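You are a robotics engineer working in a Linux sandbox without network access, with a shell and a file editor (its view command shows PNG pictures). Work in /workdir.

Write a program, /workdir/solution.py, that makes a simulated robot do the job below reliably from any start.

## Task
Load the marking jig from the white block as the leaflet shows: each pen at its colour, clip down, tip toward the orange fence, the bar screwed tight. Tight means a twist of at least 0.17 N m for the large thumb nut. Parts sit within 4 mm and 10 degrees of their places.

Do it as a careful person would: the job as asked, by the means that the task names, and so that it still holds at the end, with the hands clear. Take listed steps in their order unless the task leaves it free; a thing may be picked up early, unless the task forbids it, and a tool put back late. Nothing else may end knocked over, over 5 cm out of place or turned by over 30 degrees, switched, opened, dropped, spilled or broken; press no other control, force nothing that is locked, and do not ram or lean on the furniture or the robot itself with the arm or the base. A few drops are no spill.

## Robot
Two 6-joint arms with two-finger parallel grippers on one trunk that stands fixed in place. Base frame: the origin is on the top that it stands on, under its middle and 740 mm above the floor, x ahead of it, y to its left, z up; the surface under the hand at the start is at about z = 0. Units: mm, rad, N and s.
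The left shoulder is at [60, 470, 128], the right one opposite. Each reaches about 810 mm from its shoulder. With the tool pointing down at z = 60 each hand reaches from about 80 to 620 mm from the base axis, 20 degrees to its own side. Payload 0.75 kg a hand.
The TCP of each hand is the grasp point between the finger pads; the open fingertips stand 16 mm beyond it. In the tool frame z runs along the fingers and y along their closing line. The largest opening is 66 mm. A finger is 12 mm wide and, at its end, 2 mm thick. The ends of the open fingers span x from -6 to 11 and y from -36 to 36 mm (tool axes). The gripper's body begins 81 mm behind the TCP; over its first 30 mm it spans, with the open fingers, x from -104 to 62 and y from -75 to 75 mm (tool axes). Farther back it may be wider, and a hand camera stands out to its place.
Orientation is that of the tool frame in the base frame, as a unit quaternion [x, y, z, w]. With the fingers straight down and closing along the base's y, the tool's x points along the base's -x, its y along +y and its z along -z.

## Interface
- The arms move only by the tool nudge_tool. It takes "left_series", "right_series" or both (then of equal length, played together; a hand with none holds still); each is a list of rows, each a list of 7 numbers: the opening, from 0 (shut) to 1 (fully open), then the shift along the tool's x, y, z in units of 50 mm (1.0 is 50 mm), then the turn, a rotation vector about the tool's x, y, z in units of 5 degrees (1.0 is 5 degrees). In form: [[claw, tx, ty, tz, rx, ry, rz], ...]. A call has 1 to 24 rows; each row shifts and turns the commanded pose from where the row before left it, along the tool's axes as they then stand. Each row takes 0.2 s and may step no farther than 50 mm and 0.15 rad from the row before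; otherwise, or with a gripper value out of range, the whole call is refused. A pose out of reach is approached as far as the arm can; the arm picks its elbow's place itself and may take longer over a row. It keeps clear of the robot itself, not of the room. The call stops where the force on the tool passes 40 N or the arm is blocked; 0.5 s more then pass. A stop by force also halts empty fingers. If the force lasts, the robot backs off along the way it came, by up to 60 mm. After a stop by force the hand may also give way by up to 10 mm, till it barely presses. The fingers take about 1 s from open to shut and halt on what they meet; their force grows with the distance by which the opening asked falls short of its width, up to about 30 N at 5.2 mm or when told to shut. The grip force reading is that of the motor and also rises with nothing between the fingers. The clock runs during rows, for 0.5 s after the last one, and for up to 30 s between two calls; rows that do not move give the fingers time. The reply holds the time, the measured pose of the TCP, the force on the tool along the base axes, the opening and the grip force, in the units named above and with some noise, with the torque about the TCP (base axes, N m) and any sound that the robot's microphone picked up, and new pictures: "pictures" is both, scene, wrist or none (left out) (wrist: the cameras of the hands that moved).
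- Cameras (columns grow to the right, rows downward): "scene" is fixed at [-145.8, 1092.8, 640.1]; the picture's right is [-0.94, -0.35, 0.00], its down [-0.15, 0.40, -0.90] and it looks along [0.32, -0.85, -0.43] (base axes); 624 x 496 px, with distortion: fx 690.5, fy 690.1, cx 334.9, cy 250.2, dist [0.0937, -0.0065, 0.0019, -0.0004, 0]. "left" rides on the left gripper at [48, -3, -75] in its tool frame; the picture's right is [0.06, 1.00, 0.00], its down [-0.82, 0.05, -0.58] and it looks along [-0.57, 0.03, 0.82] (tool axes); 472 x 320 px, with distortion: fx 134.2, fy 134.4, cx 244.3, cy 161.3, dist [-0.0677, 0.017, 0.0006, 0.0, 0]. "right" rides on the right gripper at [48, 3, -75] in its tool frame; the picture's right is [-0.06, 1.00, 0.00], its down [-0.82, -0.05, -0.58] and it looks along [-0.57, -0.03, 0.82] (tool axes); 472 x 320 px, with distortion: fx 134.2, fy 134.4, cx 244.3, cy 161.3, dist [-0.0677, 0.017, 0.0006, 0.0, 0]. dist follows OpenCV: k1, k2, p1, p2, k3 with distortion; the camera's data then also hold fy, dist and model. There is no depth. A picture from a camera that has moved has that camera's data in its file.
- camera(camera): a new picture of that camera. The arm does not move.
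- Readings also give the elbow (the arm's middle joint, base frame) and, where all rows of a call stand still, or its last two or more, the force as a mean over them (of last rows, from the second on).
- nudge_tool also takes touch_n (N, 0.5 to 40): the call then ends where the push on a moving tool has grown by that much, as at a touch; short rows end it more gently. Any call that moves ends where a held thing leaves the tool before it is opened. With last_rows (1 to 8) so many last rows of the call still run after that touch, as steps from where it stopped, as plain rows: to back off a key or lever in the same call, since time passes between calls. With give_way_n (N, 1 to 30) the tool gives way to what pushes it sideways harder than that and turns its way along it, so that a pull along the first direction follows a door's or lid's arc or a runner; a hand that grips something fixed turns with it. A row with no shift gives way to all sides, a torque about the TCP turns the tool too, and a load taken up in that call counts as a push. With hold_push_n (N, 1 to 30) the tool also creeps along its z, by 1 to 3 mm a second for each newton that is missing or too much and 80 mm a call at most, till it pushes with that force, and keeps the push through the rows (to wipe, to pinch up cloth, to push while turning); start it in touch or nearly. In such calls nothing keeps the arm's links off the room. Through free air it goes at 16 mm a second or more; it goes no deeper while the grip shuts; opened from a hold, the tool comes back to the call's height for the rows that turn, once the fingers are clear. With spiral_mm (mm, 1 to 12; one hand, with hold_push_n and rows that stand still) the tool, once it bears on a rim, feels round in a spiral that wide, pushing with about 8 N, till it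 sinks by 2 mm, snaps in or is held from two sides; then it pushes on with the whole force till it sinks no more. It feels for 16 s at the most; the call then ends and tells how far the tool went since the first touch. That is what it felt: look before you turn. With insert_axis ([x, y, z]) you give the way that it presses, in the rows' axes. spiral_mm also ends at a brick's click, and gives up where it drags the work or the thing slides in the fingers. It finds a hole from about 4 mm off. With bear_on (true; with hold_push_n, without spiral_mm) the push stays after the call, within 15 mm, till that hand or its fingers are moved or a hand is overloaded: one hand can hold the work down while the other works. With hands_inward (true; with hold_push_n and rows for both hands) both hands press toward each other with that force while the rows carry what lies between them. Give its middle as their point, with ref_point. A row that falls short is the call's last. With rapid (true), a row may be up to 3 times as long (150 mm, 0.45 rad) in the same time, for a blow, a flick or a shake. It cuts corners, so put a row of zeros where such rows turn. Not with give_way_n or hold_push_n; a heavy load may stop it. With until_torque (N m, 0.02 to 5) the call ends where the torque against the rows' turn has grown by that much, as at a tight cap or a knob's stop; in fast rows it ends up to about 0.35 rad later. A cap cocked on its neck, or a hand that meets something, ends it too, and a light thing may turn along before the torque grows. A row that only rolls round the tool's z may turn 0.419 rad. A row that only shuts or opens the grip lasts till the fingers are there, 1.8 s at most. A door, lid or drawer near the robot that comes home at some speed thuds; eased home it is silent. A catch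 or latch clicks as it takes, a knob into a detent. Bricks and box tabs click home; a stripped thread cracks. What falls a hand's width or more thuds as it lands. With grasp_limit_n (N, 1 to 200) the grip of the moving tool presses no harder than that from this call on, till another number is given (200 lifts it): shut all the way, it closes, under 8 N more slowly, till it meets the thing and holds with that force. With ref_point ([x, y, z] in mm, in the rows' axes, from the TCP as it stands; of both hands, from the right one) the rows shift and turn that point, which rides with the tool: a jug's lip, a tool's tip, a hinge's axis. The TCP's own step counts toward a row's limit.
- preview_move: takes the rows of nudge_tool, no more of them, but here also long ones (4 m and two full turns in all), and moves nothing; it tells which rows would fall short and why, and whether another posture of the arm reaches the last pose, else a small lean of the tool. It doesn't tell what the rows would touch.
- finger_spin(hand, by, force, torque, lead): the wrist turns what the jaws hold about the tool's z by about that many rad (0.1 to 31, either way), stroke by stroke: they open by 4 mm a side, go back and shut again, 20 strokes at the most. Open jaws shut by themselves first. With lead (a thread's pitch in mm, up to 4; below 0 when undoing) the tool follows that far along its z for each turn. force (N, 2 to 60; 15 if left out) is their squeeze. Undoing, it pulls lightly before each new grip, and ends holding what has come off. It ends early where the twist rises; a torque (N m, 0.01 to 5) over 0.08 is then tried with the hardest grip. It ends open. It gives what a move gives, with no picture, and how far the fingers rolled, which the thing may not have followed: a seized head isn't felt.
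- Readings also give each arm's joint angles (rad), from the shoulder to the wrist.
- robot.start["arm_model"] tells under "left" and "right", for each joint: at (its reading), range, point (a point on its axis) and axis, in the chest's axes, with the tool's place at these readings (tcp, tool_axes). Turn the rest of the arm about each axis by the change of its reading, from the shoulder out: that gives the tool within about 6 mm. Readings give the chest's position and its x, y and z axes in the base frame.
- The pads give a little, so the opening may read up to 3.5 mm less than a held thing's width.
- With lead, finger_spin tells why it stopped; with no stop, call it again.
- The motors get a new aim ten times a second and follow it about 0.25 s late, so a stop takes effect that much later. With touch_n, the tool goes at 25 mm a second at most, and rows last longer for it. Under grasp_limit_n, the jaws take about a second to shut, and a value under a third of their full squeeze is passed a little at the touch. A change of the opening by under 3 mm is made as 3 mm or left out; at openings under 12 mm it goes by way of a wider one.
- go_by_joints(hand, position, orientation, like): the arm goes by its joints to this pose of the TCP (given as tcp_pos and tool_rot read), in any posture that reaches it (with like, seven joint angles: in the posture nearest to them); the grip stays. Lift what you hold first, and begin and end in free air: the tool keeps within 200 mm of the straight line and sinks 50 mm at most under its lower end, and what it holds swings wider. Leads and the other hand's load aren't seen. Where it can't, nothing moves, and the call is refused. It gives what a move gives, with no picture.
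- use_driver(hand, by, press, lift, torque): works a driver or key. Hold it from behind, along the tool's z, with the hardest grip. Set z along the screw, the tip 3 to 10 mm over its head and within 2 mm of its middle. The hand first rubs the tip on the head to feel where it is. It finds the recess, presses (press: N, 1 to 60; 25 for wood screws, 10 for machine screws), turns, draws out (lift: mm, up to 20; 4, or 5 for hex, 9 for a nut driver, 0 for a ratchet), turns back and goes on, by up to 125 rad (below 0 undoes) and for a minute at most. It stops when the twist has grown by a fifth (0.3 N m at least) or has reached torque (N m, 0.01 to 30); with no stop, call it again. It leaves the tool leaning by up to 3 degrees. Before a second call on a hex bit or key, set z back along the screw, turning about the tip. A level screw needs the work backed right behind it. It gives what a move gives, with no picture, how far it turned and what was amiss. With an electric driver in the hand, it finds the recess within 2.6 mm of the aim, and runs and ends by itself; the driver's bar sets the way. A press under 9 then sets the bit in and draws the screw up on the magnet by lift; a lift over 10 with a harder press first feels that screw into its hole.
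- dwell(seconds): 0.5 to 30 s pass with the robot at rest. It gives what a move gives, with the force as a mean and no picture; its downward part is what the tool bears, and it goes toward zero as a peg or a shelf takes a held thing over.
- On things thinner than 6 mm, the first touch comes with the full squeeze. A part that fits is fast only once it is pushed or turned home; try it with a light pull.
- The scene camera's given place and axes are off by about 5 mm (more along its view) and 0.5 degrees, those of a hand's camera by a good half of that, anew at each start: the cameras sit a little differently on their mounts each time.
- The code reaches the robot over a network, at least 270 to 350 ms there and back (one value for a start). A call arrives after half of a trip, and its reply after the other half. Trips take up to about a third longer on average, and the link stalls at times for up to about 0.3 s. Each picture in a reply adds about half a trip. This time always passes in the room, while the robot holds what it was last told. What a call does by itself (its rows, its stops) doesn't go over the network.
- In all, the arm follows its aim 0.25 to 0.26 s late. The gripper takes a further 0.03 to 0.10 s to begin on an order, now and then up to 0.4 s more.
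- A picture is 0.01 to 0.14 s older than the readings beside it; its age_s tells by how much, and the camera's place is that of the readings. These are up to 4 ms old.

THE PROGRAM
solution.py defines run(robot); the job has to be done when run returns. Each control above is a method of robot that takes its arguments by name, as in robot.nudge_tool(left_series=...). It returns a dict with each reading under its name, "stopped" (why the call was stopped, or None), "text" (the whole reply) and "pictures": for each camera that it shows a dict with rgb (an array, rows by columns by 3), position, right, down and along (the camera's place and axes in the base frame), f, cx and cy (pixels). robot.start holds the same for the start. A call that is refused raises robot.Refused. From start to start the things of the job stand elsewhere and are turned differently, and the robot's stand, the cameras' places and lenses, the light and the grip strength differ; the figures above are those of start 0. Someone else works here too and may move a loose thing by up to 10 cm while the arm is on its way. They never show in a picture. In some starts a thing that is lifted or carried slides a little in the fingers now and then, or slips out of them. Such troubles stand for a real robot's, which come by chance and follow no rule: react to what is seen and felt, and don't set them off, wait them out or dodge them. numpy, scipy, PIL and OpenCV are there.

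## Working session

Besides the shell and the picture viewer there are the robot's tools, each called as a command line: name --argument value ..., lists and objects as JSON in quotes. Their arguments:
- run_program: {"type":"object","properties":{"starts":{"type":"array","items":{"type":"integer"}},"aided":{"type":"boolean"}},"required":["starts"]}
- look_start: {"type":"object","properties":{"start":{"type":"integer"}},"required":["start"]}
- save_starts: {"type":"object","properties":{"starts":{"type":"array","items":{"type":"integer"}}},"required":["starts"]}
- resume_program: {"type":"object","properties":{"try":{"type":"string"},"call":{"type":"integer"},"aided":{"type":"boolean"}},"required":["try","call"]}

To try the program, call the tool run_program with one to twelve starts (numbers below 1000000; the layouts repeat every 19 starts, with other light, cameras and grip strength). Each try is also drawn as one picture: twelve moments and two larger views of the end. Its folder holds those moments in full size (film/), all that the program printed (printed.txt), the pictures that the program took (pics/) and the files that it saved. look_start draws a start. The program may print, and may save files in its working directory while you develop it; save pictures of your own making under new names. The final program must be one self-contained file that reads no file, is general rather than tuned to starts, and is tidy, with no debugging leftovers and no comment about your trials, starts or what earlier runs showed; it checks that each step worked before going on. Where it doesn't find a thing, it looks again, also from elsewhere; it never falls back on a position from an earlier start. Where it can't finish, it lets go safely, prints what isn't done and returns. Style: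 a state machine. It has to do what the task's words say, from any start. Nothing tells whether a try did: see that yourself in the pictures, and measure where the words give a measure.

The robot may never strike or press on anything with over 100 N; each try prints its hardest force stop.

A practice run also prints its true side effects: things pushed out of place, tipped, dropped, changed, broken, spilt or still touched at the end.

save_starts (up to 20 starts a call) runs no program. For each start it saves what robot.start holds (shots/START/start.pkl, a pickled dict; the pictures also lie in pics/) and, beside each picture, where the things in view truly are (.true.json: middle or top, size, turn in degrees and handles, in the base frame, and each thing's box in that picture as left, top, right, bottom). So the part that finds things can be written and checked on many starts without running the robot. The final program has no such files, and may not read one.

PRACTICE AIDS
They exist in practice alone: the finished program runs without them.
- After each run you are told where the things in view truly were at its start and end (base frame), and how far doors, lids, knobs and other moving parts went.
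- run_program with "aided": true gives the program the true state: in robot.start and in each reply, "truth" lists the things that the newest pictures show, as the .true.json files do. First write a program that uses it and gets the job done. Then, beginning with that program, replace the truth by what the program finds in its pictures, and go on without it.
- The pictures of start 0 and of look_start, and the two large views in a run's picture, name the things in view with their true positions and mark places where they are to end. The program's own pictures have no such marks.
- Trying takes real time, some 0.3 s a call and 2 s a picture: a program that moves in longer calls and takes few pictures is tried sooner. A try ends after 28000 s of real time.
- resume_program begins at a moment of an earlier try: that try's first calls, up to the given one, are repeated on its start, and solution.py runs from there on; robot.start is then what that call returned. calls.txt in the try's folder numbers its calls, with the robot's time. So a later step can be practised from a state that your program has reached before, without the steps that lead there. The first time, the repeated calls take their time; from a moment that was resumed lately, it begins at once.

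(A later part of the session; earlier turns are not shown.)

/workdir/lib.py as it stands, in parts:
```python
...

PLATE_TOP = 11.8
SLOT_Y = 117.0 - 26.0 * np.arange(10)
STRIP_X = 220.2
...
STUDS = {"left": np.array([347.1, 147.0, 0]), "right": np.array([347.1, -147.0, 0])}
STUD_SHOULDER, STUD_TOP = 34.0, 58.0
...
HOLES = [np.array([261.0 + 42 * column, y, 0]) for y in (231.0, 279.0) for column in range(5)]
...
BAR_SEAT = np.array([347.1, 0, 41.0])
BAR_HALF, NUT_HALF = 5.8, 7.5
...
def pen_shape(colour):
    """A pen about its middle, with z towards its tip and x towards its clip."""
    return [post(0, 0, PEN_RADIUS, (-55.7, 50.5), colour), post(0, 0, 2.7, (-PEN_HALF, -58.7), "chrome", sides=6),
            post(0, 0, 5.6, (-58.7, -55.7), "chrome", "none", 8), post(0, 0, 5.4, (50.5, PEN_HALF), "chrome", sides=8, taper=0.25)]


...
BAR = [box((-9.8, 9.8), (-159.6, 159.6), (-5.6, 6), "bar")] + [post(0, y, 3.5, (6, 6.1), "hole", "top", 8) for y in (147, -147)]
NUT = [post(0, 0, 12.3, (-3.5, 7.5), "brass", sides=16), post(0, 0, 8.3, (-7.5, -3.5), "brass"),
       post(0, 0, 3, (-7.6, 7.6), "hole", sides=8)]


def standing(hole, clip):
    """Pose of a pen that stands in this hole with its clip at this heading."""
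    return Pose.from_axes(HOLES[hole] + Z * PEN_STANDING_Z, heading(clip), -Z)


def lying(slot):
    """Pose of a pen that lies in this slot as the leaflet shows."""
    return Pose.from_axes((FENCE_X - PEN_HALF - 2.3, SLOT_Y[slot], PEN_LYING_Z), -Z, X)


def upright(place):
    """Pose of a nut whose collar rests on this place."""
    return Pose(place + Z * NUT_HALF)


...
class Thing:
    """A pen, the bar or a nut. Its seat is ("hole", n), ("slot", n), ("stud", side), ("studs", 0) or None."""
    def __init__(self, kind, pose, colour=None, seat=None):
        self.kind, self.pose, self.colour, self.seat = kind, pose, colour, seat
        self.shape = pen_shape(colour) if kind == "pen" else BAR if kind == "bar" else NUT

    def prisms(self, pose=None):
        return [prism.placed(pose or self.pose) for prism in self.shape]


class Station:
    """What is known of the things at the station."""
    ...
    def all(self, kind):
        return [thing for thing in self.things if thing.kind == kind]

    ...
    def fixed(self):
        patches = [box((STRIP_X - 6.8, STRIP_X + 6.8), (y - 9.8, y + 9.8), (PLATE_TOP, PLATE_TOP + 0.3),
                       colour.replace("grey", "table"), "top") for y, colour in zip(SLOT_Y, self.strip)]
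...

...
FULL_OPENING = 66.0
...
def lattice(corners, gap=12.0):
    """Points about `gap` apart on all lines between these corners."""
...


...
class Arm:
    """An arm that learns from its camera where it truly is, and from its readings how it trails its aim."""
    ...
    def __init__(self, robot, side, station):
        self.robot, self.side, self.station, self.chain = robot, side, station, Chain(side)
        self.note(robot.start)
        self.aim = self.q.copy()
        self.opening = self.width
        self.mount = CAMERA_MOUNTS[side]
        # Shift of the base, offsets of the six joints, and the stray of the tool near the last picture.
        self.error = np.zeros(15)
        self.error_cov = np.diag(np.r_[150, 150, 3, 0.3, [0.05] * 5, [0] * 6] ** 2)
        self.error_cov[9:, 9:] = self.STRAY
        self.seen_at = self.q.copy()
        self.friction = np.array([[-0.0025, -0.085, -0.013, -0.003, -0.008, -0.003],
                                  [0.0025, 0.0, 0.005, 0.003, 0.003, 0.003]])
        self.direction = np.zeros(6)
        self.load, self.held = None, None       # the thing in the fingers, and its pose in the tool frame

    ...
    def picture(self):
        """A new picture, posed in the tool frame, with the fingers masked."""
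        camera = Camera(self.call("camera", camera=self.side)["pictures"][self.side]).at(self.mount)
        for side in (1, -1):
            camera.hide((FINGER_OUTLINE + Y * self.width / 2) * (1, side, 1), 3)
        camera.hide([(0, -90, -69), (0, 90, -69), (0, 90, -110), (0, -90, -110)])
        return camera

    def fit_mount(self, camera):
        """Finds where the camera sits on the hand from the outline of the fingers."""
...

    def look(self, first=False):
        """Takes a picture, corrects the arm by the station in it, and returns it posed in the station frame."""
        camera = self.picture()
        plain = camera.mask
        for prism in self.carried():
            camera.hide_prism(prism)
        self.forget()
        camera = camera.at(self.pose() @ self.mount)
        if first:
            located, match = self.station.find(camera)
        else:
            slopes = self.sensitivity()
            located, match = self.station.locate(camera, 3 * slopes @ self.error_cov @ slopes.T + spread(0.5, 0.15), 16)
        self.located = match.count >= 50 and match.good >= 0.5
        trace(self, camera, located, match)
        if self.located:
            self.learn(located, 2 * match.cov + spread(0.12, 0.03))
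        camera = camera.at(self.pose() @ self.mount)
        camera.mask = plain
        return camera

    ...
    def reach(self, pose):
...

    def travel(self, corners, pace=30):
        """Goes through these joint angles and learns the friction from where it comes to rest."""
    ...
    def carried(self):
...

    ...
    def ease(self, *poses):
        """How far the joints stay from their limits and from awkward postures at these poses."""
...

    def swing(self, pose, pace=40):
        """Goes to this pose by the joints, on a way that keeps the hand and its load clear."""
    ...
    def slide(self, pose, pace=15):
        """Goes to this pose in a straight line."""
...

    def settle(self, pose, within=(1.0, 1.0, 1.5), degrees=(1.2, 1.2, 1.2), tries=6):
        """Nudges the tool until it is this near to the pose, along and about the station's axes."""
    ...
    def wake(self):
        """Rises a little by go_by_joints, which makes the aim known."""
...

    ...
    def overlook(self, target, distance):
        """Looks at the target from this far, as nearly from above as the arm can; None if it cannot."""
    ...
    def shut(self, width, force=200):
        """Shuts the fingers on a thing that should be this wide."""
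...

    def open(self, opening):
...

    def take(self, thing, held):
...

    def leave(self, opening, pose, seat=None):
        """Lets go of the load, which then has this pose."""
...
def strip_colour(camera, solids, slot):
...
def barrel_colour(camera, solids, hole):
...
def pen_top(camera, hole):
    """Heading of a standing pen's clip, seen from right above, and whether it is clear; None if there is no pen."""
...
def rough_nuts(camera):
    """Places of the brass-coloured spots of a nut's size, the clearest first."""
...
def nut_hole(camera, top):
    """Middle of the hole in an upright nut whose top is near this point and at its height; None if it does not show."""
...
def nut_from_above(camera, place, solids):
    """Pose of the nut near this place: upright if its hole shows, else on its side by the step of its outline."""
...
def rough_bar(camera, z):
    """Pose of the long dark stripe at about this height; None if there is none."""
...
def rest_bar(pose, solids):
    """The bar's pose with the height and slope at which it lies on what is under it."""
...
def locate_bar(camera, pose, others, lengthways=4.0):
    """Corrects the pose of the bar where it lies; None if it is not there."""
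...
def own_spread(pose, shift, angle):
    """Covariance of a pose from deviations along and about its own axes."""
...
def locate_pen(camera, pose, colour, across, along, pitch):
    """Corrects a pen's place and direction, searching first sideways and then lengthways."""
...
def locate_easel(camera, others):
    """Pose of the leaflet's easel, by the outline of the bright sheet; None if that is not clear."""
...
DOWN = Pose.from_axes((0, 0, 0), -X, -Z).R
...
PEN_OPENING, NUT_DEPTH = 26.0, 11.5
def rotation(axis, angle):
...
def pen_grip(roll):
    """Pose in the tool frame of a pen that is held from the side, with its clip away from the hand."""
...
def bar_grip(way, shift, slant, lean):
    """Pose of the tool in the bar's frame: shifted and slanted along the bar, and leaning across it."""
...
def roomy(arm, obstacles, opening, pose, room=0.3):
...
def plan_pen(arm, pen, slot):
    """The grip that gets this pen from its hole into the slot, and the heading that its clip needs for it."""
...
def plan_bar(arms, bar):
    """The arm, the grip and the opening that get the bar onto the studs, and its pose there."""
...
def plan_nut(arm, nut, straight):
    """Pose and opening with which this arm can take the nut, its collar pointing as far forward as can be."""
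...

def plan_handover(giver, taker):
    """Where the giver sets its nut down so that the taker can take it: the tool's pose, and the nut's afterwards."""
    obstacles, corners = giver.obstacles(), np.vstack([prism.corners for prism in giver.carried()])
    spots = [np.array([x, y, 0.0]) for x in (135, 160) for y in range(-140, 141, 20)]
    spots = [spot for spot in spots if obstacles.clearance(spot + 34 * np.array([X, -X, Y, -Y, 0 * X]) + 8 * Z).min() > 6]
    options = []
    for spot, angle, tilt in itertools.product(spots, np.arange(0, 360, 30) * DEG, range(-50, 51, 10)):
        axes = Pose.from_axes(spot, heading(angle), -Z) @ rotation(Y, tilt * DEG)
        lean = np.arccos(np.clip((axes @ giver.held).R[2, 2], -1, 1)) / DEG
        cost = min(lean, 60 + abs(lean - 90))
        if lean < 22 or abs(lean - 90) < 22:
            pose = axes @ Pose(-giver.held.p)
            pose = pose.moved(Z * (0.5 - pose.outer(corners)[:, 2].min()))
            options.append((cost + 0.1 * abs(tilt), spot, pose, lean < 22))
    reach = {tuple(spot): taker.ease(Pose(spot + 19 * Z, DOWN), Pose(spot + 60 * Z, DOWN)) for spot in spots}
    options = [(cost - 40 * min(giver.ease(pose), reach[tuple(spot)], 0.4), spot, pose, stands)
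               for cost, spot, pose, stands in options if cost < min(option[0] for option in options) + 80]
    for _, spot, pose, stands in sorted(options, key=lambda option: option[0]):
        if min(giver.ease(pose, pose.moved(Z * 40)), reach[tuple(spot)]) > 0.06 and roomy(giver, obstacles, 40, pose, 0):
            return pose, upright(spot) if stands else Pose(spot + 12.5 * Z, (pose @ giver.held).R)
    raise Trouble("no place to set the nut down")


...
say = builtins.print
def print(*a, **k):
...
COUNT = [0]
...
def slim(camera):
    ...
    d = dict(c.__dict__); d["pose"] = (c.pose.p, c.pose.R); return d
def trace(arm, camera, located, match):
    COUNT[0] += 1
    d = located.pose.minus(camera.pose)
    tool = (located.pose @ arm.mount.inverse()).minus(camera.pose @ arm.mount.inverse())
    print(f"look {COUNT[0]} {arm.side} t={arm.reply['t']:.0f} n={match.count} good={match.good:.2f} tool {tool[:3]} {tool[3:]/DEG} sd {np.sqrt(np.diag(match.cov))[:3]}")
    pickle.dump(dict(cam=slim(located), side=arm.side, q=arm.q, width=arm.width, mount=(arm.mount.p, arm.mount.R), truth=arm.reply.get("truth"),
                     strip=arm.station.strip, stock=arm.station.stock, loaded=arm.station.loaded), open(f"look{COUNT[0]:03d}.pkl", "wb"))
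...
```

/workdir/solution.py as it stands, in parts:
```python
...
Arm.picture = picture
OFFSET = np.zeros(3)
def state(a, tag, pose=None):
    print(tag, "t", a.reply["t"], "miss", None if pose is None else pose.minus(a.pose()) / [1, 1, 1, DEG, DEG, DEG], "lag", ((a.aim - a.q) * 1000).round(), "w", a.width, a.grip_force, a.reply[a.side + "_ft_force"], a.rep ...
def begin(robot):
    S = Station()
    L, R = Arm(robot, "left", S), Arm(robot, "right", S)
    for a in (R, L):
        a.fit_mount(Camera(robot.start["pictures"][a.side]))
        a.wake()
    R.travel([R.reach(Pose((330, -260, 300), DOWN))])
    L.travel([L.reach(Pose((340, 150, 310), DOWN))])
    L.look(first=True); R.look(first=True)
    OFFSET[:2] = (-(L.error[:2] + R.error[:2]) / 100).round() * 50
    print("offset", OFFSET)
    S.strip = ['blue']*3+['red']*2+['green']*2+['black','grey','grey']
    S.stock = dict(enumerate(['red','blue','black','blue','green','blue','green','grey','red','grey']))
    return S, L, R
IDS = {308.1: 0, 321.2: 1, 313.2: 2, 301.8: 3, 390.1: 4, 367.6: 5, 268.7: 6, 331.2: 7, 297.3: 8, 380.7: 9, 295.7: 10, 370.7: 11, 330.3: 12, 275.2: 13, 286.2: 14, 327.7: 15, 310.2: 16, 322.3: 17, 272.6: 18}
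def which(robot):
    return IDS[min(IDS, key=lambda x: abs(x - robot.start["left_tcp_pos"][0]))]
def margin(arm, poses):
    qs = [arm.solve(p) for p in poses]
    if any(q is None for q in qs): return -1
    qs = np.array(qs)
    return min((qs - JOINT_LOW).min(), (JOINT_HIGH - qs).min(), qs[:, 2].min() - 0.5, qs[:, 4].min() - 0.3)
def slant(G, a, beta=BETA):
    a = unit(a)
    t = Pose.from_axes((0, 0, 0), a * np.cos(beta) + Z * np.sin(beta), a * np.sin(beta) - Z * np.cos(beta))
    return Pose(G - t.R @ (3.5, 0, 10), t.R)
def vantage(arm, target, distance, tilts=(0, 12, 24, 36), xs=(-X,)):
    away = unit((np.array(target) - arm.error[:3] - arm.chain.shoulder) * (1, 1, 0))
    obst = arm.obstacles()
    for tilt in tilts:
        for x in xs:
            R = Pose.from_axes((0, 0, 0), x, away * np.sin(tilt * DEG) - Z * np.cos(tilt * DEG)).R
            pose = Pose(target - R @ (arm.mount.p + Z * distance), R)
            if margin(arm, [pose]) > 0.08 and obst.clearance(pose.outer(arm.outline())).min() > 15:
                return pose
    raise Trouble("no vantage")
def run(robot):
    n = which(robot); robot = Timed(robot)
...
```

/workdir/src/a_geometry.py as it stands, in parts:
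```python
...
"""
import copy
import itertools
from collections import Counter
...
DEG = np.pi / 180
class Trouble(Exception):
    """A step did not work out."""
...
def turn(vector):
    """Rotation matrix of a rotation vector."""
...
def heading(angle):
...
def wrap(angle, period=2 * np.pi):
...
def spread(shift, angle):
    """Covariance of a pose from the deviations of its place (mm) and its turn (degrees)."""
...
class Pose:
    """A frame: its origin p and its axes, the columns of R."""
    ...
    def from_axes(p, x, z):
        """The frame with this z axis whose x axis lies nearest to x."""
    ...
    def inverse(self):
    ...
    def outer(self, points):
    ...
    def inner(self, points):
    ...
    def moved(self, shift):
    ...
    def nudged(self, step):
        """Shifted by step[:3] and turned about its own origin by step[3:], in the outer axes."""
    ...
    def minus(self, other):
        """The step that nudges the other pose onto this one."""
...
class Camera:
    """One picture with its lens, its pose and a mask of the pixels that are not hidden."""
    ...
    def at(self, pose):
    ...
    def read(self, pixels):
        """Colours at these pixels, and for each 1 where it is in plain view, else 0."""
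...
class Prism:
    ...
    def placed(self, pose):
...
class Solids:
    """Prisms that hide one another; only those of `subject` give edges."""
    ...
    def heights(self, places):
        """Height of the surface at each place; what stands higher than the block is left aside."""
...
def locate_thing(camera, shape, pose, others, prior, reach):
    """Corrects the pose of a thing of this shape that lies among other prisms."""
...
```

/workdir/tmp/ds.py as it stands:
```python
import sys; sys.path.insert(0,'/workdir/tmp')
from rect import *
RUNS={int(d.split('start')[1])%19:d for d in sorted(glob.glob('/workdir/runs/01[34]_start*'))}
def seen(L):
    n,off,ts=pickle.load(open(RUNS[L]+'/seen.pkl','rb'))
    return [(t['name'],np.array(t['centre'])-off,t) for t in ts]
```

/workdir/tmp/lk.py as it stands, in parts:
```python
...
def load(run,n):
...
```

```bash
cd /workdir; cat >> src/e_grips.py <<'E'


def plan_stray(arm, pen):
    """The grip and the opening with which this arm can take a pen that lies anywhere."""
    obstacles, level = arm.obstacles(but=pen), Pose.from_axes(pen.pose.p, -Z, pen.pose.R[:, 2])
    options = itertools.product((0, 15, -15, 30, -30), (0, -12, 12, -24), (0, 2.5, 4.5), (PEN_OPENING, 20, 17))
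    for roll, shift, rise, opening in sorted(options, key=lambda o: abs(o[0]) / 15 + abs(o[1]) / 10 + o[2] / 3 - o[3] / 6):
        grip = pen_grip(0) @ Pose((rise, 0, shift))
        grasp = level @ rotation(Z, roll * DEG) @ grip.inverse()
        if arm.ease(grasp, grasp.moved(Z * 40)) > 0.05 and roomy(arm, obstacles, opening, grasp, 0):
            return grasp, grip, opening
    raise Trouble(f"no grip for the {pen.colour} pen at {pen.pose.p.round()}")


def plan_return(arm):
    """A free hole for the held pen, and the heading at which the arm can stand it there."""
    obstacles = arm.obstacles()
    for hole in (hole for hole in range(len(HOLES))[::-1] if not arm.station.at("hole", hole)):
        for way in (270 if hole >= 5 else 70) * DEG + np.array([0, -10, 10]) * DEG:
            pose = standing(hole, way) @ arm.held.inverse()
            poses = [pose, pose.moved(Z * 55), pose @ Pose(-35 * Z)]
            if arm.ease(*poses) > 0.02 and all(roomy(arm, obstacles, PEN_OPENING, pose, 2) for pose in poses):
                return hole, way
    raise Trouble("no hole within reach")
E
cat > src/f_job.py <<'E'


# ----------------------------------------------------------------------------- the job

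LEAFLET_ORDER = ("blue", "red", "green", "grey", "black")
FIRST_VIEWS = {"left": (340, 150, 310), "right": (330, -260, 300)}
PARKING = {"left": Pose((260, 330, 300), DOWN), "right": Pose((250, -350, 300), DOWN)}
TABLE_VIEWS = [("right", 400, -170), ("right", 130, -180), ("left", 130, 100), ("left", 400, 60)]
PEN_WIDTH, BAR_WIDTH, NUT_WIDTH = 10.5, 19.5, 23.3      # as the opening reads in a full grip
NUT_STARTED_Z, NUT_HOME_Z = 62.0, 54.7
TIGHT_TWIST = 0.27
PATIENCE = 10                                           # setbacks in a row before the job is given up


class Job:
    """The state machine: each state is a method that does one step and returns the next state."""

    def __init__(self, robot):
        self.robot, self.station = robot, Station()
        self.arms = {side: Arm(robot, side, self.station) for side in ("right", "left")}
        self.left = self.arms["left"]
        self.arm, self.thing = None, None       # who works on what
        self.plan = None                        # what the states of one step hand on to each other
        self.surveys = 0
        self.pens_checked = False
        self.tight = set()
        self.setbacks, self.best = 0, 0

    def run(self):
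        state = self.wake_up
        while state:
            trace_state(self, state)
            try:
                state = state()
            except Trouble as trouble:
                print(f"{state.__name__}: {trouble}")
                self.setbacks += 1
                state = self.recover if self.setbacks < PATIENCE else self.give_up

    # ---- helpers

    def other(self, arm):
        return self.arms["left" if arm.side == "right" else "right"]

    def park(self, arm):
        if np.linalg.norm(arm.pose().p - PARKING[arm.side].p) > 30:
            arm.swing(PARKING[arm.side])

    def use(self, arm):
        """Gives the station to this arm."""
        self.park(self.other(arm))
        self.arm = arm
        return arm

    def lose(self, thing, reason):
        self.station.things.remove(thing)
        raise Trouble(reason)

    def open_slots(self):
        slots = [slot for slot in range(len(SLOT_Y)) if not self.station.at("slot", slot)]
        return sorted(slots, key=lambda slot: (LEAFLET_ORDER.index(self.station.strip[slot]), -slot))

    def close_look(self, place, distance):
        """A picture of this place from the nearer arm that can take it."""
        for side in ("left", "right") if place[1] > -20 else ("right", "left"):
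            camera = self.use(self.arms[side]).overlook(place, distance)
            if camera:
                return camera
        raise Trouble(f"no view of {place.round()}")

    # ---- states: what comes next

    def decide(self):
        station = self.station
        progress = len(self.tight) + sum(bool(thing.seat) and thing.seat[0] != "hole" for thing in station.things)
        if progress > self.best:
            self.setbacks, self.best = 0, progress
        if not all(arm.oriented for arm in self.arms.values()):
            return self.find_station
        if not station.strip:
            return self.read_strip
        if any(pen.colour is None for pen in station.all("pen")):
            return self.read_block
        if not self.surveys:
            return self.survey
        if self.open_slots():
            return self.choose_pen
        if not self.pens_checked:
            return self.check_pens
        if not station.at("studs", 0):
            return self.lift_bar if station.all("bar") else self.survey
        for side in self.arms:
            if side not in self.tight:
                self.plan = side
                return self.screw_nut if station.at("stud", side) else self.lift_nut
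        return self.finish

    def recover(self):
        """Gets the hands free after a setback."""
        for arm in self.arms.values():
            if arm.load and arm.width < 5:
                print(f"the {arm.load.kind} has slipped out of the {arm.side} hand")
                arm.load = None
            if arm.load:
                self.arm, self.thing = arm, arm.load
                return dict(pen=self.return_pen, bar=self.put_bar_aside, nut=self.hand_nut_over)[arm.load.kind]
            if arm.oriented:
                arm.open(min(arm.width + 12, FULL_OPENING) if arm.opening == 0 else arm.opening)
                self.park(arm)
        return self.decide

    def finish(self):
        for arm in self.arms.values():
            self.park(arm)
        print("The jig is loaded.")

    def give_up(self):
        """Lets go where things stay put, clears the hands and tells what is left."""
        for arm in self.arms.values():
            with contextlib.suppress(Trouble):
                if arm.load:
                    self.set_down(arm)
            with contextlib.suppress(Trouble):
                arm.open(min(arm.width + 12, FULL_OPENING))
                self.park(arm)
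        left = [f"slot {slot + 1}" for slot in range(len(SLOT_Y)) if not self.station.at("slot", slot)]
        left += [] if self.station.at("studs", 0) else ["the bar"]
        left += [f"the {side} nut" for side in self.arms if side not in self.tight]
        print("Not done:", ", ".join(left) or "clearing the hands")

    def set_down(self, arm):
        """Lowers the load, as it is held, onto whatever lies below it."""
        corners = arm.pose().outer(np.vstack([lattice(prism.corners, 8) for prism in arm.carried()]))
        drop = (corners[:, 2] - Solids(self.station.prisms()).heights(corners)).min()
        arm.slide(arm.pose().moved(-Z * drop), pace=6)
        arm.leave(arm.width + 10, arm.pose() @ arm.held)
        arm.slide(arm.pose().moved(Z * 40))

    # ---- states: getting to know the station

    def wake_up(self):
        for arm in self.arms.values():
            arm.fit_mount(Camera(self.robot.start["pictures"][arm.side]))
            arm.wake()
        self.station.things = [Thing("pen", standing(hole, 0), seat=("hole", hole)) for hole in range(len(HOLES))]
        return self.decide

    def find_station(self):
        shift = 20 * self.setbacks * heading(2.4 * self.setbacks)
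        lost = [arm for arm in self.arms.values() if not arm.oriented]
        for arm in lost:
            arm.travel([arm.reach(Pose(FIRST_VIEWS[arm.side] + shift, DOWN))])
        for arm in lost:
            arm.look()
        if not all(arm.oriented for arm in lost):
            raise Trouble("the jig is not in view")
        return self.decide

    def read_strip(self):
        """Reads the strip's colours until two views agree."""
        arm, readings = self.use(self.left), []
        for place in ((270, 40, 200), (280, 10, 210), (260, 60, 220), (290, 30, 240)):
            arm.swing(Pose(place, DOWN))
            camera, solids = arm.look(), Solids(self.station.prisms())
            colours = [strip_colour(camera, solids, slot) for slot in range(len(SLOT_Y))]
            if arm.located and None not in colours and colours in readings:
                self.station.strip = colours
                return self.decide
            readings.append(colours)
        raise Trouble("the colour strip is not clear")

    def read_block(self):
        """Reads the pens' colours from the side, from further places until they match the strip."""
        arm, pens = self.use(self.left), [pen for pen in self.station.all("pen") if pen.colour is None]
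        votes = {pen: [] for pen in pens}
        for x in (345, 324, 366, 303):
            arm.swing(Pose.from_axes((x, 255, 95), Z, (0, -1, -0.9)) @ Pose(-arm.mount.p - 160 * Z))
            camera, solids = arm.look(), Solids(self.station.prisms())
            for pen in pens:
                votes[pen] += filter(None, [barrel_colour(camera, solids, pen.seat[1])])
            colours = {pen: Counter(seen).most_common(1)[0][0] for pen, seen in votes.items() if seen}
            if Counter(colours.values()) == Counter(self.station.strip):
                break
        for pen in pens:
            pen.colour = colours.get(pen, "grey")
        print("   colours", self.station.strip, votes.values())
        return self.decide

    def survey(self):
        """Looks over the table for the easel and for all things whose place is not known."""
        station, easels, known = self.station, [], len(self.station.things)
        shift = 40 * min(self.setbacks, 1) * heading(2.4 * self.setbacks)
        for side, x, y in TABLE_VIEWS:
            self.arms[side].opening = FULL_OPENING
            camera = self.use(self.arms[side]).overlook(shift + (x, y, 0), 340)
            if camera is None:
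                continue
            if not station.all("bar") and (bar := rough_bar(camera, 20)):
                station.things.append(Thing("bar", locate_bar(camera, bar, station.prisms()) or bar))
            for place in rough_nuts(camera):
                if all(np.linalg.norm((nut.pose.p - place)[:2]) > 28 for nut in station.all("nut")):
                    station.things.append(Thing("nut", upright(place * (1, 1, 0))))
            if x > 300 and station.all("bar"):
                easels += filter(None, [locate_easel(camera, station.all("bar")[0].prisms()[:1])])
        if easels:
            station.easel = min(easels, key=lambda pose: pose.p[0]).moved(-8 * X)
        self.surveys += 1
        print("   survey", [(t.kind, t.pose.p.round()) for t in station.things if not t.seat], station.easel.p)
        if len(station.things) == known and self.surveys > 1:
            raise Trouble("nothing new was found on the table")
        return self.decide

    # ---- states: the pens

    def choose_pen(self):
        slot, pens = self.open_slots()[0], self.station.all("pen")
        strays = [pen for pen in pens if not pen.seat]
        stock = [pen for pen in pens if pen.seat and pen.seat[0] == "hole" and pen.colour == self.station.strip[slot]]
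        if strays:
            self.thing = strays[0]
            return self.lift_stray
        if len(pens) < len(SLOT_Y) or not stock:
            return self.search_pens
        self.thing = max(stock, key=lambda pen: pen.seat[1])
        self.plan = (slot, *plan_pen(self.use(self.left), self.thing, slot))
        return self.turn_pen

    def turn_pen(self):
        """Turns the pen in its hole until its clip points away from where the hand will come from."""
        arm, pen, (_, _, goal) = self.left, self.thing, self.plan
        axis, front, expected = HOLES[pen.seat[1]], np.pi, None

        def above(angle, z, offset):
            return Pose.from_axes(axis + Z * z, heading(angle), -Z) @ Pose(-offset * (1, 1, 0))

        arm.opening = 24
        for attempt in range(6):
            view = above(front, 171, arm.mount.p)
            arm.swing(view)
            camera = arm.look()
            if np.linalg.norm((camera.pose.p - axis)[:2]) > 4:
                arm.slide(view)
                camera = arm.look()
            seen = pen_top(camera, pen.seat[1])
            if seen is None:
                self.lose(pen, f"there is no pen in hole {pen.seat[1]}")
            clip, clear = seen
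            if not clear and expected is not None:
                clip, clear = clip if abs(wrap(clip - expected)) < 15 * DEG else expected, True
            if clear and abs(wrap(goal - clip)) < 7 * DEG:
                return self.lift_pen
            step = np.clip(wrap(goal - clip), -125 * DEG, 125 * DEG) if clear or attempt % 2 == 0 else 50 * DEG
            front = max((clip, clip + np.pi), key=lambda angle: min(0.3, arm.ease(
                *[above(angle + share * step, 137, 1.5 * X) for share in np.linspace(0, 1, 12)])) - 0.01 * np.cos(angle))
            arm.swing(above(front, 171, 1.5 * X))
            arm.slide(above(front, 137, 1.5 * X), pace=8)
            arm.settle(above(front, 137, 1.5 * X), (2, 2, 3), (3, 3, 3))
            arm.shut(PEN_WIDTH, force=12)
            front, expected = front + step, clip + step if clear else None
            arm.slide(above(front, 137, 1.5 * X))
            arm.open(24)
            arm.slide(above(front, 171, 1.5 * X))
        raise Trouble("the pen's clip does not come round")

    def lift_pen(self):
        arm, pen, (_, grip, clip) = self.left, self.thing, self.plan
        stand = standing(pen.seat[1], clip)
        grasp = stand @ grip.inverse()
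        arm.opening = PEN_OPENING
        arm.swing(grasp @ Pose(-35 * Z))
        colour = barrel_colour(arm.look(), Solids(self.station.prisms()), pen.seat[1])
        if colour not in (None, pen.colour):
            pen.colour = colour
            raise Trouble(f"the pen in hole {pen.seat[1]} is {colour}")
        arm.slide(grasp, pace=8)
        arm.settle(grasp, (1.2, 1.2, 2))
        arm.shut(PEN_WIDTH)
        arm.look()
        arm.take(pen, grip.moved((arm.pose().inner(stand.p) - grip.p) * (1, 0, 1)))
        arm.slide(arm.pose().moved(Z * 55), pace=10)
        return self.lay_pen

    def check_hold(self, arm):
        """Looks at the held pen; tells whether it has slid, and then takes note of how it lies."""
        camera, expected = arm.look(), arm.pose() @ arm.held
        pose, match = locate_pen(camera, arm.pose() @ arm.held, arm.load.colour, 0.4, 3, 1.2)
        held = arm.pose().inverse() @ pose
        step = held.minus(arm.held) * (1, 0, 1, 0, 1, 0)
        print("   hold", step[:3], step[4] / DEG, round(match.good, 2))
        if match.good < 0.5:
            raise Trouble("the pen does not lie in the fingers as it should")
        slid = abs(step[:3] @ arm.held.R[:, 2]) > 1.5 or abs(step[4]) > 3.5 * DEG
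        if slid:
            arm.held = arm.held.nudged(step)
        return slid

    def lay_pen(self):
        arm, slot = self.left, self.plan[0]

        def place(rise):
            return lying(slot).moved(Z * rise) @ arm.held.inverse()

        arm.swing(place(32))
        self.check_hold(arm)
        for _ in range(3):
            arm.slide(place(14), pace=5)
            arm.settle(place(14), (0.8, 1.3, 3))
            if not self.check_hold(arm):
                break
        if not roomy(arm, arm.obstacles(), 18, place(0), -2.5):
            raise Trouble("the pen has slid too far to be laid down")
        arm.settle(place(14), (0.9, 1.5, 3))
        arm.slide(place(0), pace=4)
        arm.leave(18, lying(slot), ("slot", slot))
        arm.slide(place(40))
        self.check_seat(self.thing)
        return self.decide

    def seated(self, camera, pen):
        pose, match = locate_pen(camera, lying(pen.seat[1]), pen.colour, 1.5, 3, 1)
        miss = np.abs(pose.minus(lying(pen.seat[1])))
        print("   seat", pen.seat, pose.minus(lying(pen.seat[1])) / [1, 1, 1, DEG, DEG, DEG], round(match.good, 2))
        pen.pose = pose if match.good > 0.55 else None
        return pen.pose and (miss < (3.4, 1.6, 2.6, 1, 2.2 * DEG, 1.4 * DEG)).all()

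    def check_seat(self, pen):
        """Makes sure from right above that the pen lies deep in its slot."""
        arm, slot = self.left, pen.seat[1]
        for rise in (0, 15, -8):
            arm.slide(arm.pose().moved(Z * rise)) if rise else None
            found = self.seated(arm.look(), pen)
            pose, pen.pose = pen.pose, lying(slot)
            if found:
                return
        if pose is None:
            self.lose(pen, f"the pen is not in slot {slot + 1}")
        pen.pose, pen.seat = pose, None
        raise Trouble(f"the pen does not lie right in slot {slot + 1}")

    def check_pens(self):
        self.pens_checked = True
        return self.decide

    def search_pens(self):
        raise Trouble("a pen is missing")

    def lift_stray(self):
        arm, pen = self.use(self.left), self.thing
        grasp, grip, arm.opening = plan_stray(arm, pen)
        arm.swing(grasp.moved(Z * 40))
        pose, match = locate_pen(arm.look(), pen.pose, pen.colour, 3, 5, 2)
        if match.good < 0.5:
            self.lose(pen, f"the {pen.colour} pen is not where it was seen")
        pen.pose = pose
        grasp, grip, arm.opening = plan_stray(arm, pen)
        arm.slide(grasp.moved(Z * 20), pace=8)
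        arm.settle(grasp.moved(Z * 20), (1.5, 1.5, 3))
        arm.slide(grasp, pace=5)
        arm.shut(PEN_WIDTH)
        arm.take(pen, grip)
        arm.slide(grasp.moved(Z * 40), pace=8)
        return self.return_pen

    def return_pen(self):
        """Stands the held pen in a free hole, where its clip can be seen and turned."""
        arm = self.left
        self.check_hold(arm)
        hole, way = plan_return(arm)

        def place(rise):
            return standing(hole, way).moved(Z * rise) @ arm.held.inverse()

        arm.swing(place(52))
        self.check_hold(arm)
        arm.slide(place(47), pace=4)
        arm.settle(place(47), (1.2, 1.2, 3))
        arm.slide(place(3), pace=6)
        arm.leave(PEN_OPENING, standing(hole, way), ("hole", hole))
        arm.slide(arm.pose() @ Pose(-35 * Z))
        return self.decide

    # ---- states: the bar

    def lift_bar(self):
        station, bar = self.station, self.station.all("bar")[0]
        camera = self.close_look(bar.pose.p, 240)
        pose = locate_bar(camera, rough_bar(camera, bar.pose.p[2]) or bar.pose, station.prisms(but=bar))
        for _ in range(3):
            if pose is None:
                self.lose(bar, "the bar is not where it was seen")
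            bar.pose = pose
            arm, style, opening, seat = plan_bar(self.arms.values(), bar)
            print("   bar plan", arm.side, style, opening)
            self.use(arm).opening = opening
            arm.swing((bar.pose @ bar_grip(*style)).moved(Z * 35))
            pose = locate_bar(arm.look(), bar.pose, station.prisms(but=bar), 0.5)
            if pose and np.linalg.norm(pose.minus(bar.pose) * (1, 1, 1, 50, 50, 50)) < 2.5:
                break
        else:
            raise Trouble("the bar's place is not clear")
        grasp = pose @ bar_grip(*style)
        arm.slide(grasp, pace=6)
        arm.settle(grasp)
        arm.shut(BAR_WIDTH)
        self.thing, self.plan = bar, seat
        arm.take(bar, bar_grip(*style[:3], 0).inverse())
        arm.slide(arm.pose().moved(Z * 70), pace=8)
        return self.lay_bar

    def watch_bar(self, holder, watcher):
        """Finds how the bar lies in the fingers: the holding hand sees its middle, the other hand one end."""
        pose, cov, others = None, None, self.station.prisms()
        for arm in (holder, watcher):
            camera = arm.look()
            pose = pose or holder.pose() @ holder.held
            prior = own_spread(pose, (0.6, 0.3, 1), (1.5, 0.5, 0.5)) if cov is None else 4 * cov + own_spread(pose, (0.1, 3, 0.5), (0.5, 0.1, 0.02))
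            before = pose
            pose, match = locate_thing(camera, BAR, pose, others, prior, 12)
            print("   watch", arm.side, pose.minus(before) / [1, 1, 1, DEG, DEG, DEG], match.count, round(match.good, 2), "at", pose.p)
            if match.good < 0.45:
                raise Trouble("the bar does not lie in the fingers as it should")
            cov = match.cov
        holder.held = holder.pose().inverse() @ pose
        return pose

    def lay_bar(self):
        arm, seat = self.arm, self.plan
        watcher = self.other(arm)

        def place(rise):
            return seat.moved(Z * rise) @ arm.held.inverse()

        arm.swing(place(45))
        arm.look()
        arm.slide(place(32), pace=4)
        watcher.opening = FULL_OPENING
        watcher.swing(Pose(STUDS[watcher.side] + (45, 0, 135), DOWN))
        for attempt in range(8):
            self.watch_bar(arm, watcher)
            aside = 0.9 * min(attempt // 2, 1) * heading(2.4 * attempt)
            arm.slide(place(28).moved(aside), pace=3)
            arm.settle(place(28).moved(aside), (0.6, 0.6, 1.5), (0.6, 1.2, 0.2))
            arm.slide(place(12).moved(aside), pace=3)
            held = arm.held
            pose = self.watch_bar(arm, watcher)
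            ends = pose.outer([147 * Y, -147 * Y])
            print("   ends", ends.ravel())
            if ends[:, 2].max() < STUD_TOP + BAR_HALF - 4:
                break
            arm.slide(arm.pose().moved(Z * 20), pace=5)
        else:
            raise Trouble("the bar does not go onto the studs")
        arm.slide(place(1), pace=4)
        arm.leave(30, seat, ("studs", 0))
        arm.slide(arm.pose().moved(Z * 50))
        for looker in (arm, watcher):
            pose, match = locate_thing(looker.look(), BAR, seat, self.station.prisms(but=self.thing), spread((1, 1, 3), (1, 1, 0.5)), 10)
            print("   bar seat", pose.minus(seat) / [1, 1, 1, DEG, DEG, DEG], match.count, round(match.good, 2))
        return self.decide

    def put_bar_aside(self):
        """Lays the held bar on its rest, to take it anew."""
        arm = self.use(self.arm)
        rest = Pose((460, 0, 22.5)) @ rotation(Z, 0 if (arm.pose() @ arm.held).R[1, 1] > 0 else np.pi)
        arm.slide(arm.pose().moved(Z * 25), pace=6)
        arm.swing((rest @ arm.held.inverse()).moved(Z * 30))
        arm.slide(rest @ arm.held.inverse(), pace=5)
        arm.leave(32, rest)
        arm.slide(arm.pose().moved(Z * 40))
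        return self.decide

    # ---- states: the nuts

    def lift_nut(self):
        """Takes a nut: straight, by the stud's own arm, if it can; else in any way, to hand it over."""
        station, own = self.station, self.arms[self.plan]
        nuts = [nut for nut in station.all("nut") if not nut.seat]
        if not nuts:
            return self.survey
        nut = min(nuts, key=lambda nut: own.chain.sign * nut.pose.p[1])
        camera = self.close_look(nut.pose.p, 170)
        pose = nut_from_above(camera, nut.pose.p, Solids(station.prisms(but=nut)))
        if pose is None:
            self.lose(nut, "the nut is not where it was seen")
        nut.pose = pose
        ways = ((arm, straight, plan_nut(arm, nut, straight)) for arm, straight in ((own, True), (own, False), (self.other(own), False)))
        arm, straight, plan = next((way for way in ways if way[2]), (None, None, None))
        if plan is None:
            raise Trouble(f"no grip for the nut at {pose.p.round()}")
        grasp, arm.opening = plan
        print("   nut plan", pose.p, pose.R[:, 2], arm.side, straight, grasp.R[:, 2], grasp.R[:, 0], arm.opening)
        self.use(arm).swing(grasp @ Pose(-40 * Z))
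        camera = arm.look()
        if pose.R[2, 2] > 0.9:
            hole = nut_hole(camera, pose.p + NUT_HALF * Z)
            if hole is None:
                self.lose(nut, "the nut is no longer there")
            shift = hole - NUT_HALF * Z - pose.p
            print("   nut shift", shift)
            grasp, nut.pose = grasp.moved(shift), pose.moved(shift)
        arm.slide(grasp, pace=6)
        arm.settle(grasp)
        arm.shut(NUT_WIDTH)
        arm.look()
        held = arm.pose().inverse() @ nut.pose
        self.thing = nut
        arm.take(nut, Pose(held.p * (1, 0, 1), (grasp.inverse() @ nut.pose).R))
        arm.slide(arm.pose().moved(Z * 45), pace=10)
        return self.set_nut if straight else self.hand_nut_over

    def hand_nut_over(self):
        arm = self.use(self.arm)
        pose, after = plan_handover(arm, self.arms[self.plan])
        print("   handover", after.p, after.R[:, 2], pose.R[:, 2])
        arm.swing(pose.moved(Z * 30))
        arm.look()
        arm.slide(pose, pace=5)
        arm.leave(38, after)
        arm.slide(pose.moved(Z * 45))
        return self.decide

    def set_nut(self):
        """Sets the nut on its stud, where it sinks by the length of the thread's lead-in."""
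        arm = self.arm
        stud = STUDS[arm.side]

        def place(rise):
            return Pose(stud + Z * (STUD_TOP + NUT_HALF + rise) - DOWN @ arm.held.p, DOWN)

        arm.swing(place(25))
        for attempt in range(6):
            camera = arm.look()
            top = arm.pose().outer(arm.held.p - NUT_HALF * Z)
            hole = nut_hole(camera, top)
            print("   hole in hand", None if hole is None else hole - top)
            if hole is None or np.linalg.norm(hole - top) > 2.5:
                raise Trouble("the nut has slid in the fingers")
            arm.held = arm.held.moved(arm.pose().R.T @ (hole - top))
            aside = 0.8 * min(attempt, 1) * heading(2.4 * attempt)
            arm.slide(place(5).moved(aside), pace=4)
            arm.settle(place(5).moved(aside), (0.6, 0.6, 1.5))
            arm.slide(place(-5).moved(aside), pace=3)
            arm.look()
            miss = arm.pose().outer(arm.held.p) - stud - Z * NUT_STARTED_Z
            print("   nut on", miss)
            if miss[2] < 1.8 and np.linalg.norm(miss[:2]) < 2:
                arm.roll(arm.chain.sign * (2.7 * arm.chain.sign - arm.q[5]), 0.3)
                arm.leave(36, upright(stud + Z * (NUT_STARTED_Z - NUT_HALF)), ("stud", arm.side))
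                return self.screw_nut
            arm.slide(place(10))
        raise Trouble("the nut does not go onto the stud")

    def screw_nut(self):
        """Runs the nut down stroke by stroke, slowly near the end, and tightens it."""
        arm = self.use(self.arms[self.plan])
        nut, sign = self.station.at("stud", arm.side), arm.chain.sign
        arm.opening = 36
        if np.linalg.norm(arm.pose().p - nut.pose.p) > 20:
            arm.swing(Pose(nut.pose.p + 50 * Z, DOWN))
            arm.look()
            arm.slide(Pose(nut.pose.p + NUT_DEPTH * Z, DOWN), pace=6)
        snug = False
        for stroke in range(18):
            arm.roll((-1.0 if snug else -2.8) - sign * arm.q[5], 0.4)
            if stroke in (0, 4) or snug:
                arm.look()
            arm.settle(Pose.from_axes(nut.pose.p + NUT_DEPTH * Z, arm.pose().R[:, 0], -Z), (1, 1, 1.2))
            arm.shut(NUT_WIDTH)
            start = arm.q[5]
            if snug:
                free = arm.roll(1.2, 0.04, until_torque=TIGHT_TWIST)
            else:
                free = arm.roll(2.8 - sign * start, 0.4 if nut.pose.p[2] > NUT_HOME_Z + 2.6 else 0.12, until_torque=0.12)
            turns = sign * (arm.q[5] - start) / (2 * np.pi)
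            nut.pose = Pose(nut.pose.p - Z * min(turns, nut.pose.p[2] - NUT_HOME_Z))
            print("   stroke", stroke, snug, free, round(turns, 3), nut.pose.p[2].round(2), arm.pose().p - STUDS[arm.side], arm.width, arm.reply[arm.side + "_torque"], arm.reply["text"].split("sound")[1:][:1])
            arm.open(36)
            if snug and not free:
                self.tight.add(arm.side)
                arm.slide(arm.pose().moved(Z * 50))
                arm.look()
                return self.decide
            snug = not free
        raise Trouble("the nut does not get tight")


def run(robot):
    Job(robot).run()
E
python3 - <<'E'
s=open('src/a_geometry.py').read()
s=s.replace('import copy\n','import contextlib\nimport copy\n')
open('src/a_geometry.py','w').write(s)
s=open('src/b_station.py').read()
s=s.replace('''        self.shape = pen_shape(colour) if kind == "pen" else BAR if kind == "bar" else NUT

    def prisms(self, pose=None):
        return [prism.placed(pose or self.pose) for prism in self.shape]
''','''
    def prisms(self, pose=None):
        return [prism.placed(pose or self.pose) for prism in SHAPES[self.colour or self.kind]]
''')
s=s.replace('''def standing(hole''','''SHAPES = dict(bar=BAR, nut=NUT, pen=pen_shape("grey"), **{colour: pen_shape(colour) for colour in COLOURS})


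def standing(hole''').replace('''sides=8)]


SHAPES''','''sides=8)]
SHAPES''')
s=s.replace('PLATE_TOP = 11.8\n','COLOURS = ("blue", "red", "green", "grey", "black")     # in the order in which the leaflet loads them\nPLATE_TOP = 11.8\n')
open('src/b_station.py','w').write(s)
s=open('src/f_job.py').read()
s=s.replace('LEAFLET_ORDER = ("blue", "red", "green", "grey", "black")\n','').replace('LEAFLET_ORDER','COLOURS')
open('src/f_job.py','w').write(s)
s=open('src/c_arm.py').read()
s=s.replace('def look(self, first=False):','def look(self):').replace('        if first:\n','        if not self.oriented:\n')
s=s.replace('''        if self.located:
''','''        if self.located:
            self.oriented = True
''').replace('''        self.seen_at = self.q.copy()
        self.friction''','''        self.seen_at = self.q.copy()
        self.oriented = self.located = False    # whether any picture, and the last one, showed where the station is
        self.friction''')
open('src/c_arm.py','w').write(s)
s=open('src/dev.py').read()
a=s.index('def trace(arm'); 
s=s[:a]+'''OFFSET = np.zeros(3)
def truths(arm):
    return [dict(t, centre=np.array(t["centre"]) - OFFSET) for t in getattr(arm, "last_truth", None) or []]
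def trace(arm, camera, located, match):
    COUNT[0] += 1
    tool = (located.pose @ arm.mount.inverse()).minus(camera.pose @ arm.mount.inverse())
    note = ""
    if arm.load and truths(arm):
        c = arm.pose().outer(arm.held.p)
        t = min(truths(arm), key=lambda t: np.linalg.norm(t["centre"] - c))
        note = f"HELD {t['name'][-3:]} {arm.pose().R.T @ (t['centre'] - c)} tilt {t['tilt']} yaw {t['yaw']}"
    print(f"look {COUNT[0]} {arm.side} t={arm.reply['t']:.0f} n={match.count} good={match.good:.2f} tool {tool[:3].round(1)} {(tool[3:]/DEG).round(1)}", note)
    c = copy.copy(located); c.mask = arm.last_mask
    pickle.dump(dict(cam=slim(c), side=arm.side, q=arm.q, width=arm.width, mount=(arm.mount.p, arm.mount.R), truth=truths(arm), error=arm.error, tool_before=(arm.pose().p, arm.pose().R),
                     strip=arm.station.strip, things=[(t.kind, t.pose.p, t.pose.R, t.colour, t.seat) for t in arm.station.things if t.pose],
                     held=arm.load and (arm.load.kind, arm.held.p, arm.held.R, arm.load.colour)), open(f"look{COUNT[0]:03d}.pkl", "wb"))
def trace_settle(arm, pose, miss):
    m = pose.minus(arm.pose())
    print("      settle", miss[:3].round(1), "->", m[:3].round(1), (m[3:] / DEG).round(1))
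def trace_move(arm, aim):
    r = arm.reply
    with open("moves.pkl", "ab") as f: pickle.dump(dict(side=arm.side, aim=aim, q=arm.q.copy(), dir=arm.direction.copy(), t=r["t"], F=r[arm.side + "_ft_force"], T=r[arm.side + "_torque"], stopped=r["stopped"], load=bool(arm.load), w=arm.width, text=r["text"][-200:]), f)
    if r["stopped"]: print("      STOP", r["t"], r["stopped"])
    if "heard" in r["text"] or "sound" in r["text"]: print("      SOUND", r["t"], r["text"][-160:])
def trace_state(job, state):
    if all(a.oriented for a in job.arms.values()) and not job.station.strip:
        OFFSET[:2] = (-sum(a.error[:2] for a in job.arms.values()) / 100).round() * 50
    if state.__name__ not in ("decide", "choose_pen"):
        print("==", state.__name__, "t", max(a.reply["t"] for a in job.arms.values()), "calls", CALLS[0], "cpu", round(time.process_time()), job.plan[0] if isinstance(job.plan, tuple) else "")
CALLS = [0]
_call, _picture = Arm.call, Arm.picture
def call(self, control, **k):
    CALLS[0] += 1
    r = _call(self, control, **k)
    if control == "camera": self.last_truth = r.get("truth")
    return r
def picture(self):
    c = _picture(self); self.last_mask = c.mask; return c
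Arm.call, Arm.picture = call, picture
_run = run
def run(robot):
    import traceback
    try: _run(robot)
    except Exception: print(traceback.format_exc()); say(traceback.format_exc()[-600:])
    lines = [l for l in open("log.txt") if not l.startswith((" ", "look", "=="))]
    say("".join(l[:150].rstrip() + "\\n" for l in lines[:6] + lines[6:][-2:]))
'''
open('src/dev.py','w').write(s)
E
cat > build.sh <<'E'
#!/bin/bash
cd /workdir
cat src/[a-f]_*.py src/dev.py > lib.py
cat lib.py "$@" > solution.py
python3 -m py_compile lib.py solution.py
E
./build.sh; python3 -m pyflakes lib.py 2>&1 | head; cat > tmp/q1.py <<'E'
import sys; sys.path.insert(0,'/workdir/tmp')
from ds import *
class Fake: pass
OFF={0:(-50,50,0),5:(-50,50,0),2:(0,100,0),4:(0,100,0),8:(-50,0,0),12:(-50,0,0),10:(0,50,0)}
T={0:(609,25,5),1:(586,13,-1),2:(613,58,4),3:(596,66,-3),4:(598,132,-1),5:(587,-2,2),6:(609,71,5),7:(598,55,-2),8:(600,23,2),9:(588,-17,-1),10:(619,30,0),11:(615,104,-1),12:(619,30,0),13:(606,-22,2),14:(609,6,4),15:(618,22,-2),16:(611,35,-1),17:(605,75,-5),18:(588,26,0)}
for L in map(int,sys.argv[1:]):
    r=Fake(); r.start=pickle.load(open(f'/workdir/shots/{L}/start.pkl','rb'))
    J=Job(r); S=J.station; S.strip=['blue']*3+['red']*2+['green']*2+['black','grey','grey']
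    for a in J.arms.values(): a.error[:3]=-np.array(OFF.get(L,(0,0,0)))
    S.easel=Pose((T[L][0],T[L][1],0),turn(Z*T[L][2]*DEG))@Pose((-101,0,0))
    for n,c,t in seen(L):
        if n=='clamp bar': S.things.append(Thing('bar',rest_bar(Pose(c,turn(Z*(t['yaw']+90)*DEG)),Solids(S.fixed()))))
        else: S.things.append(Thing('nut',Pose(c-Z*.5) if t['tilt']<20 else Pose.from_axes(c-Z*.5,Z,Y)))
    S.things+=[Thing('pen',standing(h,0),c,('hole',h)) for h,c in enumerate(['red','blue','black','blue','green','blue','green','grey','red','grey'])]
    out=[]; t0=time.time()
    while J.open_slots():
        slot=J.open_slots()[0]; pen=max([p for p in S.all('pen') if p.seat[0]=='hole' and p.colour==S.strip[slot]],key=lambda p:p.seat[1])
        try: g,clip=plan_pen(J.left,pen,slot); out.append((slot,pen.seat[1],round(clip/DEG)))
        except Trouble as e: out.append(str(e))
        pen.pose,pen.seat=lying(slot),('slot',slot)
    bar=S.all('bar')[0]
    try: arm,style,op,seat=plan_bar(J.arms.values(),bar); b=(arm.side,style[1],round(style[2]/DEG),round(style[3]/DEG),op)
    except Trouble as e: b=e
    bar.pose=Pose(BAR_SEAT); ns=[]
    for side in ('right','left'):
        own=J.arms[side]; nut=min([n for n in S.all('nut') if not n.seat],key=lambda n:own.chain.sign*n.pose.p[1])
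        for k in range(4):
            for arm,straight in ((own,True),(own,False),(J.other(own),False)):
                p=plan_nut(arm,nut,straight)
                if p: break
            if not p: ns.append('NONE'); break
            ns.append(f'{side[0]}:{arm.side[0]}{nut.pose.p.round()[:2]} {"S" if straight else round(np.arccos(-p[0].R[2,2])/DEG)} o{p[1]}')
            if straight: break
            arm.take(nut,p[0].inverse()@nut.pose)
            try: pose,after=plan_handover(arm,own)
            except Trouble as e: ns.append(str(e)); S.things.append(nut); break
            arm.load=None; nut.pose=after; S.things.append(nut); ns.append(f'put{round(np.arccos(min(1,-pose.R[2,2]))/DEG)}')
        nut.seat=1; nut.pose=Pose(STUDS[side]+55*Z)
    print(L,out if L in(0,2,8,1,10) else '',b,*ns,round(time.time()-t0,1))
E
python3 tmp/q1.py $(seq 0 18)
```

```text
python3.13: No module named pyflakes
0 [(2, 5, 270), (1, 3, 90), (0, 1, 90), (4, 8, 270), (3, 0, 90), (6, 6, 270), (5, 4, 90), (9, 9, 270), (8, 7, 270), (7, 2, 90)] ('right', 0, 30, 0, 36) r:r[ 205. -261.] S o44 l:r[ 445. -254.] 0 o44 put0 l:l[ 135. -120.] S o44 5.7
1 [(2, 5, 270), (1, 3, 80), (0, 1, 80), (4, 8, 270), (3, 0, 80), (6, 6, 270), (5, 4, 80), (9, 9, 260), (8, 7, 270), (7, 2, 80)] ('right', 0, 30, 0, 36) r:r[ 230. -281.] S o44 l:r[ 417. -150.] 0 o44 put0 l:l[135. -60.] S o44 6.6
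2 [(2, 5, 270), (1, 3, 90), (0, 1, 90), (4, 8, 270), (3, 0, 90), (6, 6, 270), (5, 4, 90), (9, 9, 270), (8, 7, 270), (7, 2, 90)] ('left', 0, 30, 0, 36) r:r[  94. -158.] S o44 l:l[194. -14.] S o44 0.8
3  ('right', 0, 30, 0, 36) r:r[ 310. -217.] S o44 l:l[ 111. -116.] 15 o44 put10 l:l[135. -60.] S o44 4.5
4  ('right', 0, 30, 0, 36) r:r[ 239. -307.] S o44 l:l[ 208. -256.] 15 o44 put10 l:l[ 135. -140.] S o44 4.0
5  ('right', 0, 30, 0, 36) r:r[ 452. -192.] S o44 l:l[157.  31.] S o44 1.0
6  ('right', 0, 30, 0, 36) r:r[ 152. -278.] S o44 l:l[ 241. -184.] 30 o44 put30 l:l[135. -60.] S o44 5.3
7  ('right', 0, 30, 0, 36) r:r[ 201. -178.] S o44 l:l[167. -69.] S o44 0.8
8 [(2, 5, 270), (1, 3, 80), (0, 1, 80), (4, 8, 270), (3, 0, 80), (6, 6, 270), (5, 4, 80), (9, 9, 265), (8, 7, 270), (7, 2, 80)] ('right', 0, 30, 0, 36) r:r[ 405. -283.] S o44 l:r[ 234. -273.] 0 o44 put0 l:l[135. -60.] S o44 6.3
9  ('right', 0, 30, 0, 36) r:r[ 135. -292.] S o44 l:l[ 120. -136.] 15 o44 put10 l:l[135. -60.] S o44 4.2
10 [(2, 5, 270), (1, 3, 90), (0, 1, 90), (4, 8, 270), (3, 0, 90), (6, 6, 270), (5, 4, 90), (9, 9, 270), (8, 7, 270), (7, 2, 90)] ('right', 24, 20, 0, 36) r:r[107.  43.] S o44 l:l[420.  50.] S o44 1.5
11  ('right', 0, 30, 0, 36) r:r[ 411. -169.] S o44 l:l[166. 106.] S o44 0.9
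12  ('right', 0, 30, 0, 36) r:r[ 65. -86.] 0 o44 put0 r:r[ 135. -140.] S o44 l:l[154.  39.] S o44 5.6
13  ('right', 0, 30, 0, 36) r:r[ 449. -262.] S o44 l:l[  91. -237.] 45 o44 put40 l:l[135.  60.] S o44 4.7
14  ('right', 0, 30, 0, 36) r:r[ 247. -297.] S o44 l:l[ 178. -192.] 30 o44 put30 l:l[135. -60.] S o44 5.2
15  ('right', 0, 30, 0, 36) r:r[ 116. -291.] S o44 l:l[191. -94.] S o44 0.8
16  ('right', 0, 30, 0, 36) r:r[ 308. -294.] S o44 l:r[ 136. -274.] 0 o44 put0 l:l[135. -60.] S o44 6.7
17  ('right', 0, 30, 0, 36) r:r[ 421. -193.] S o44 l:r[ 335. -181.] 30 o44 put40 l:l[135. -60.] S o44 5.8
18  ('right', 0, 30, 0, 36) r:r[ 191. -202.] S o44 l:l[157. -77.] S o44 0.9
```

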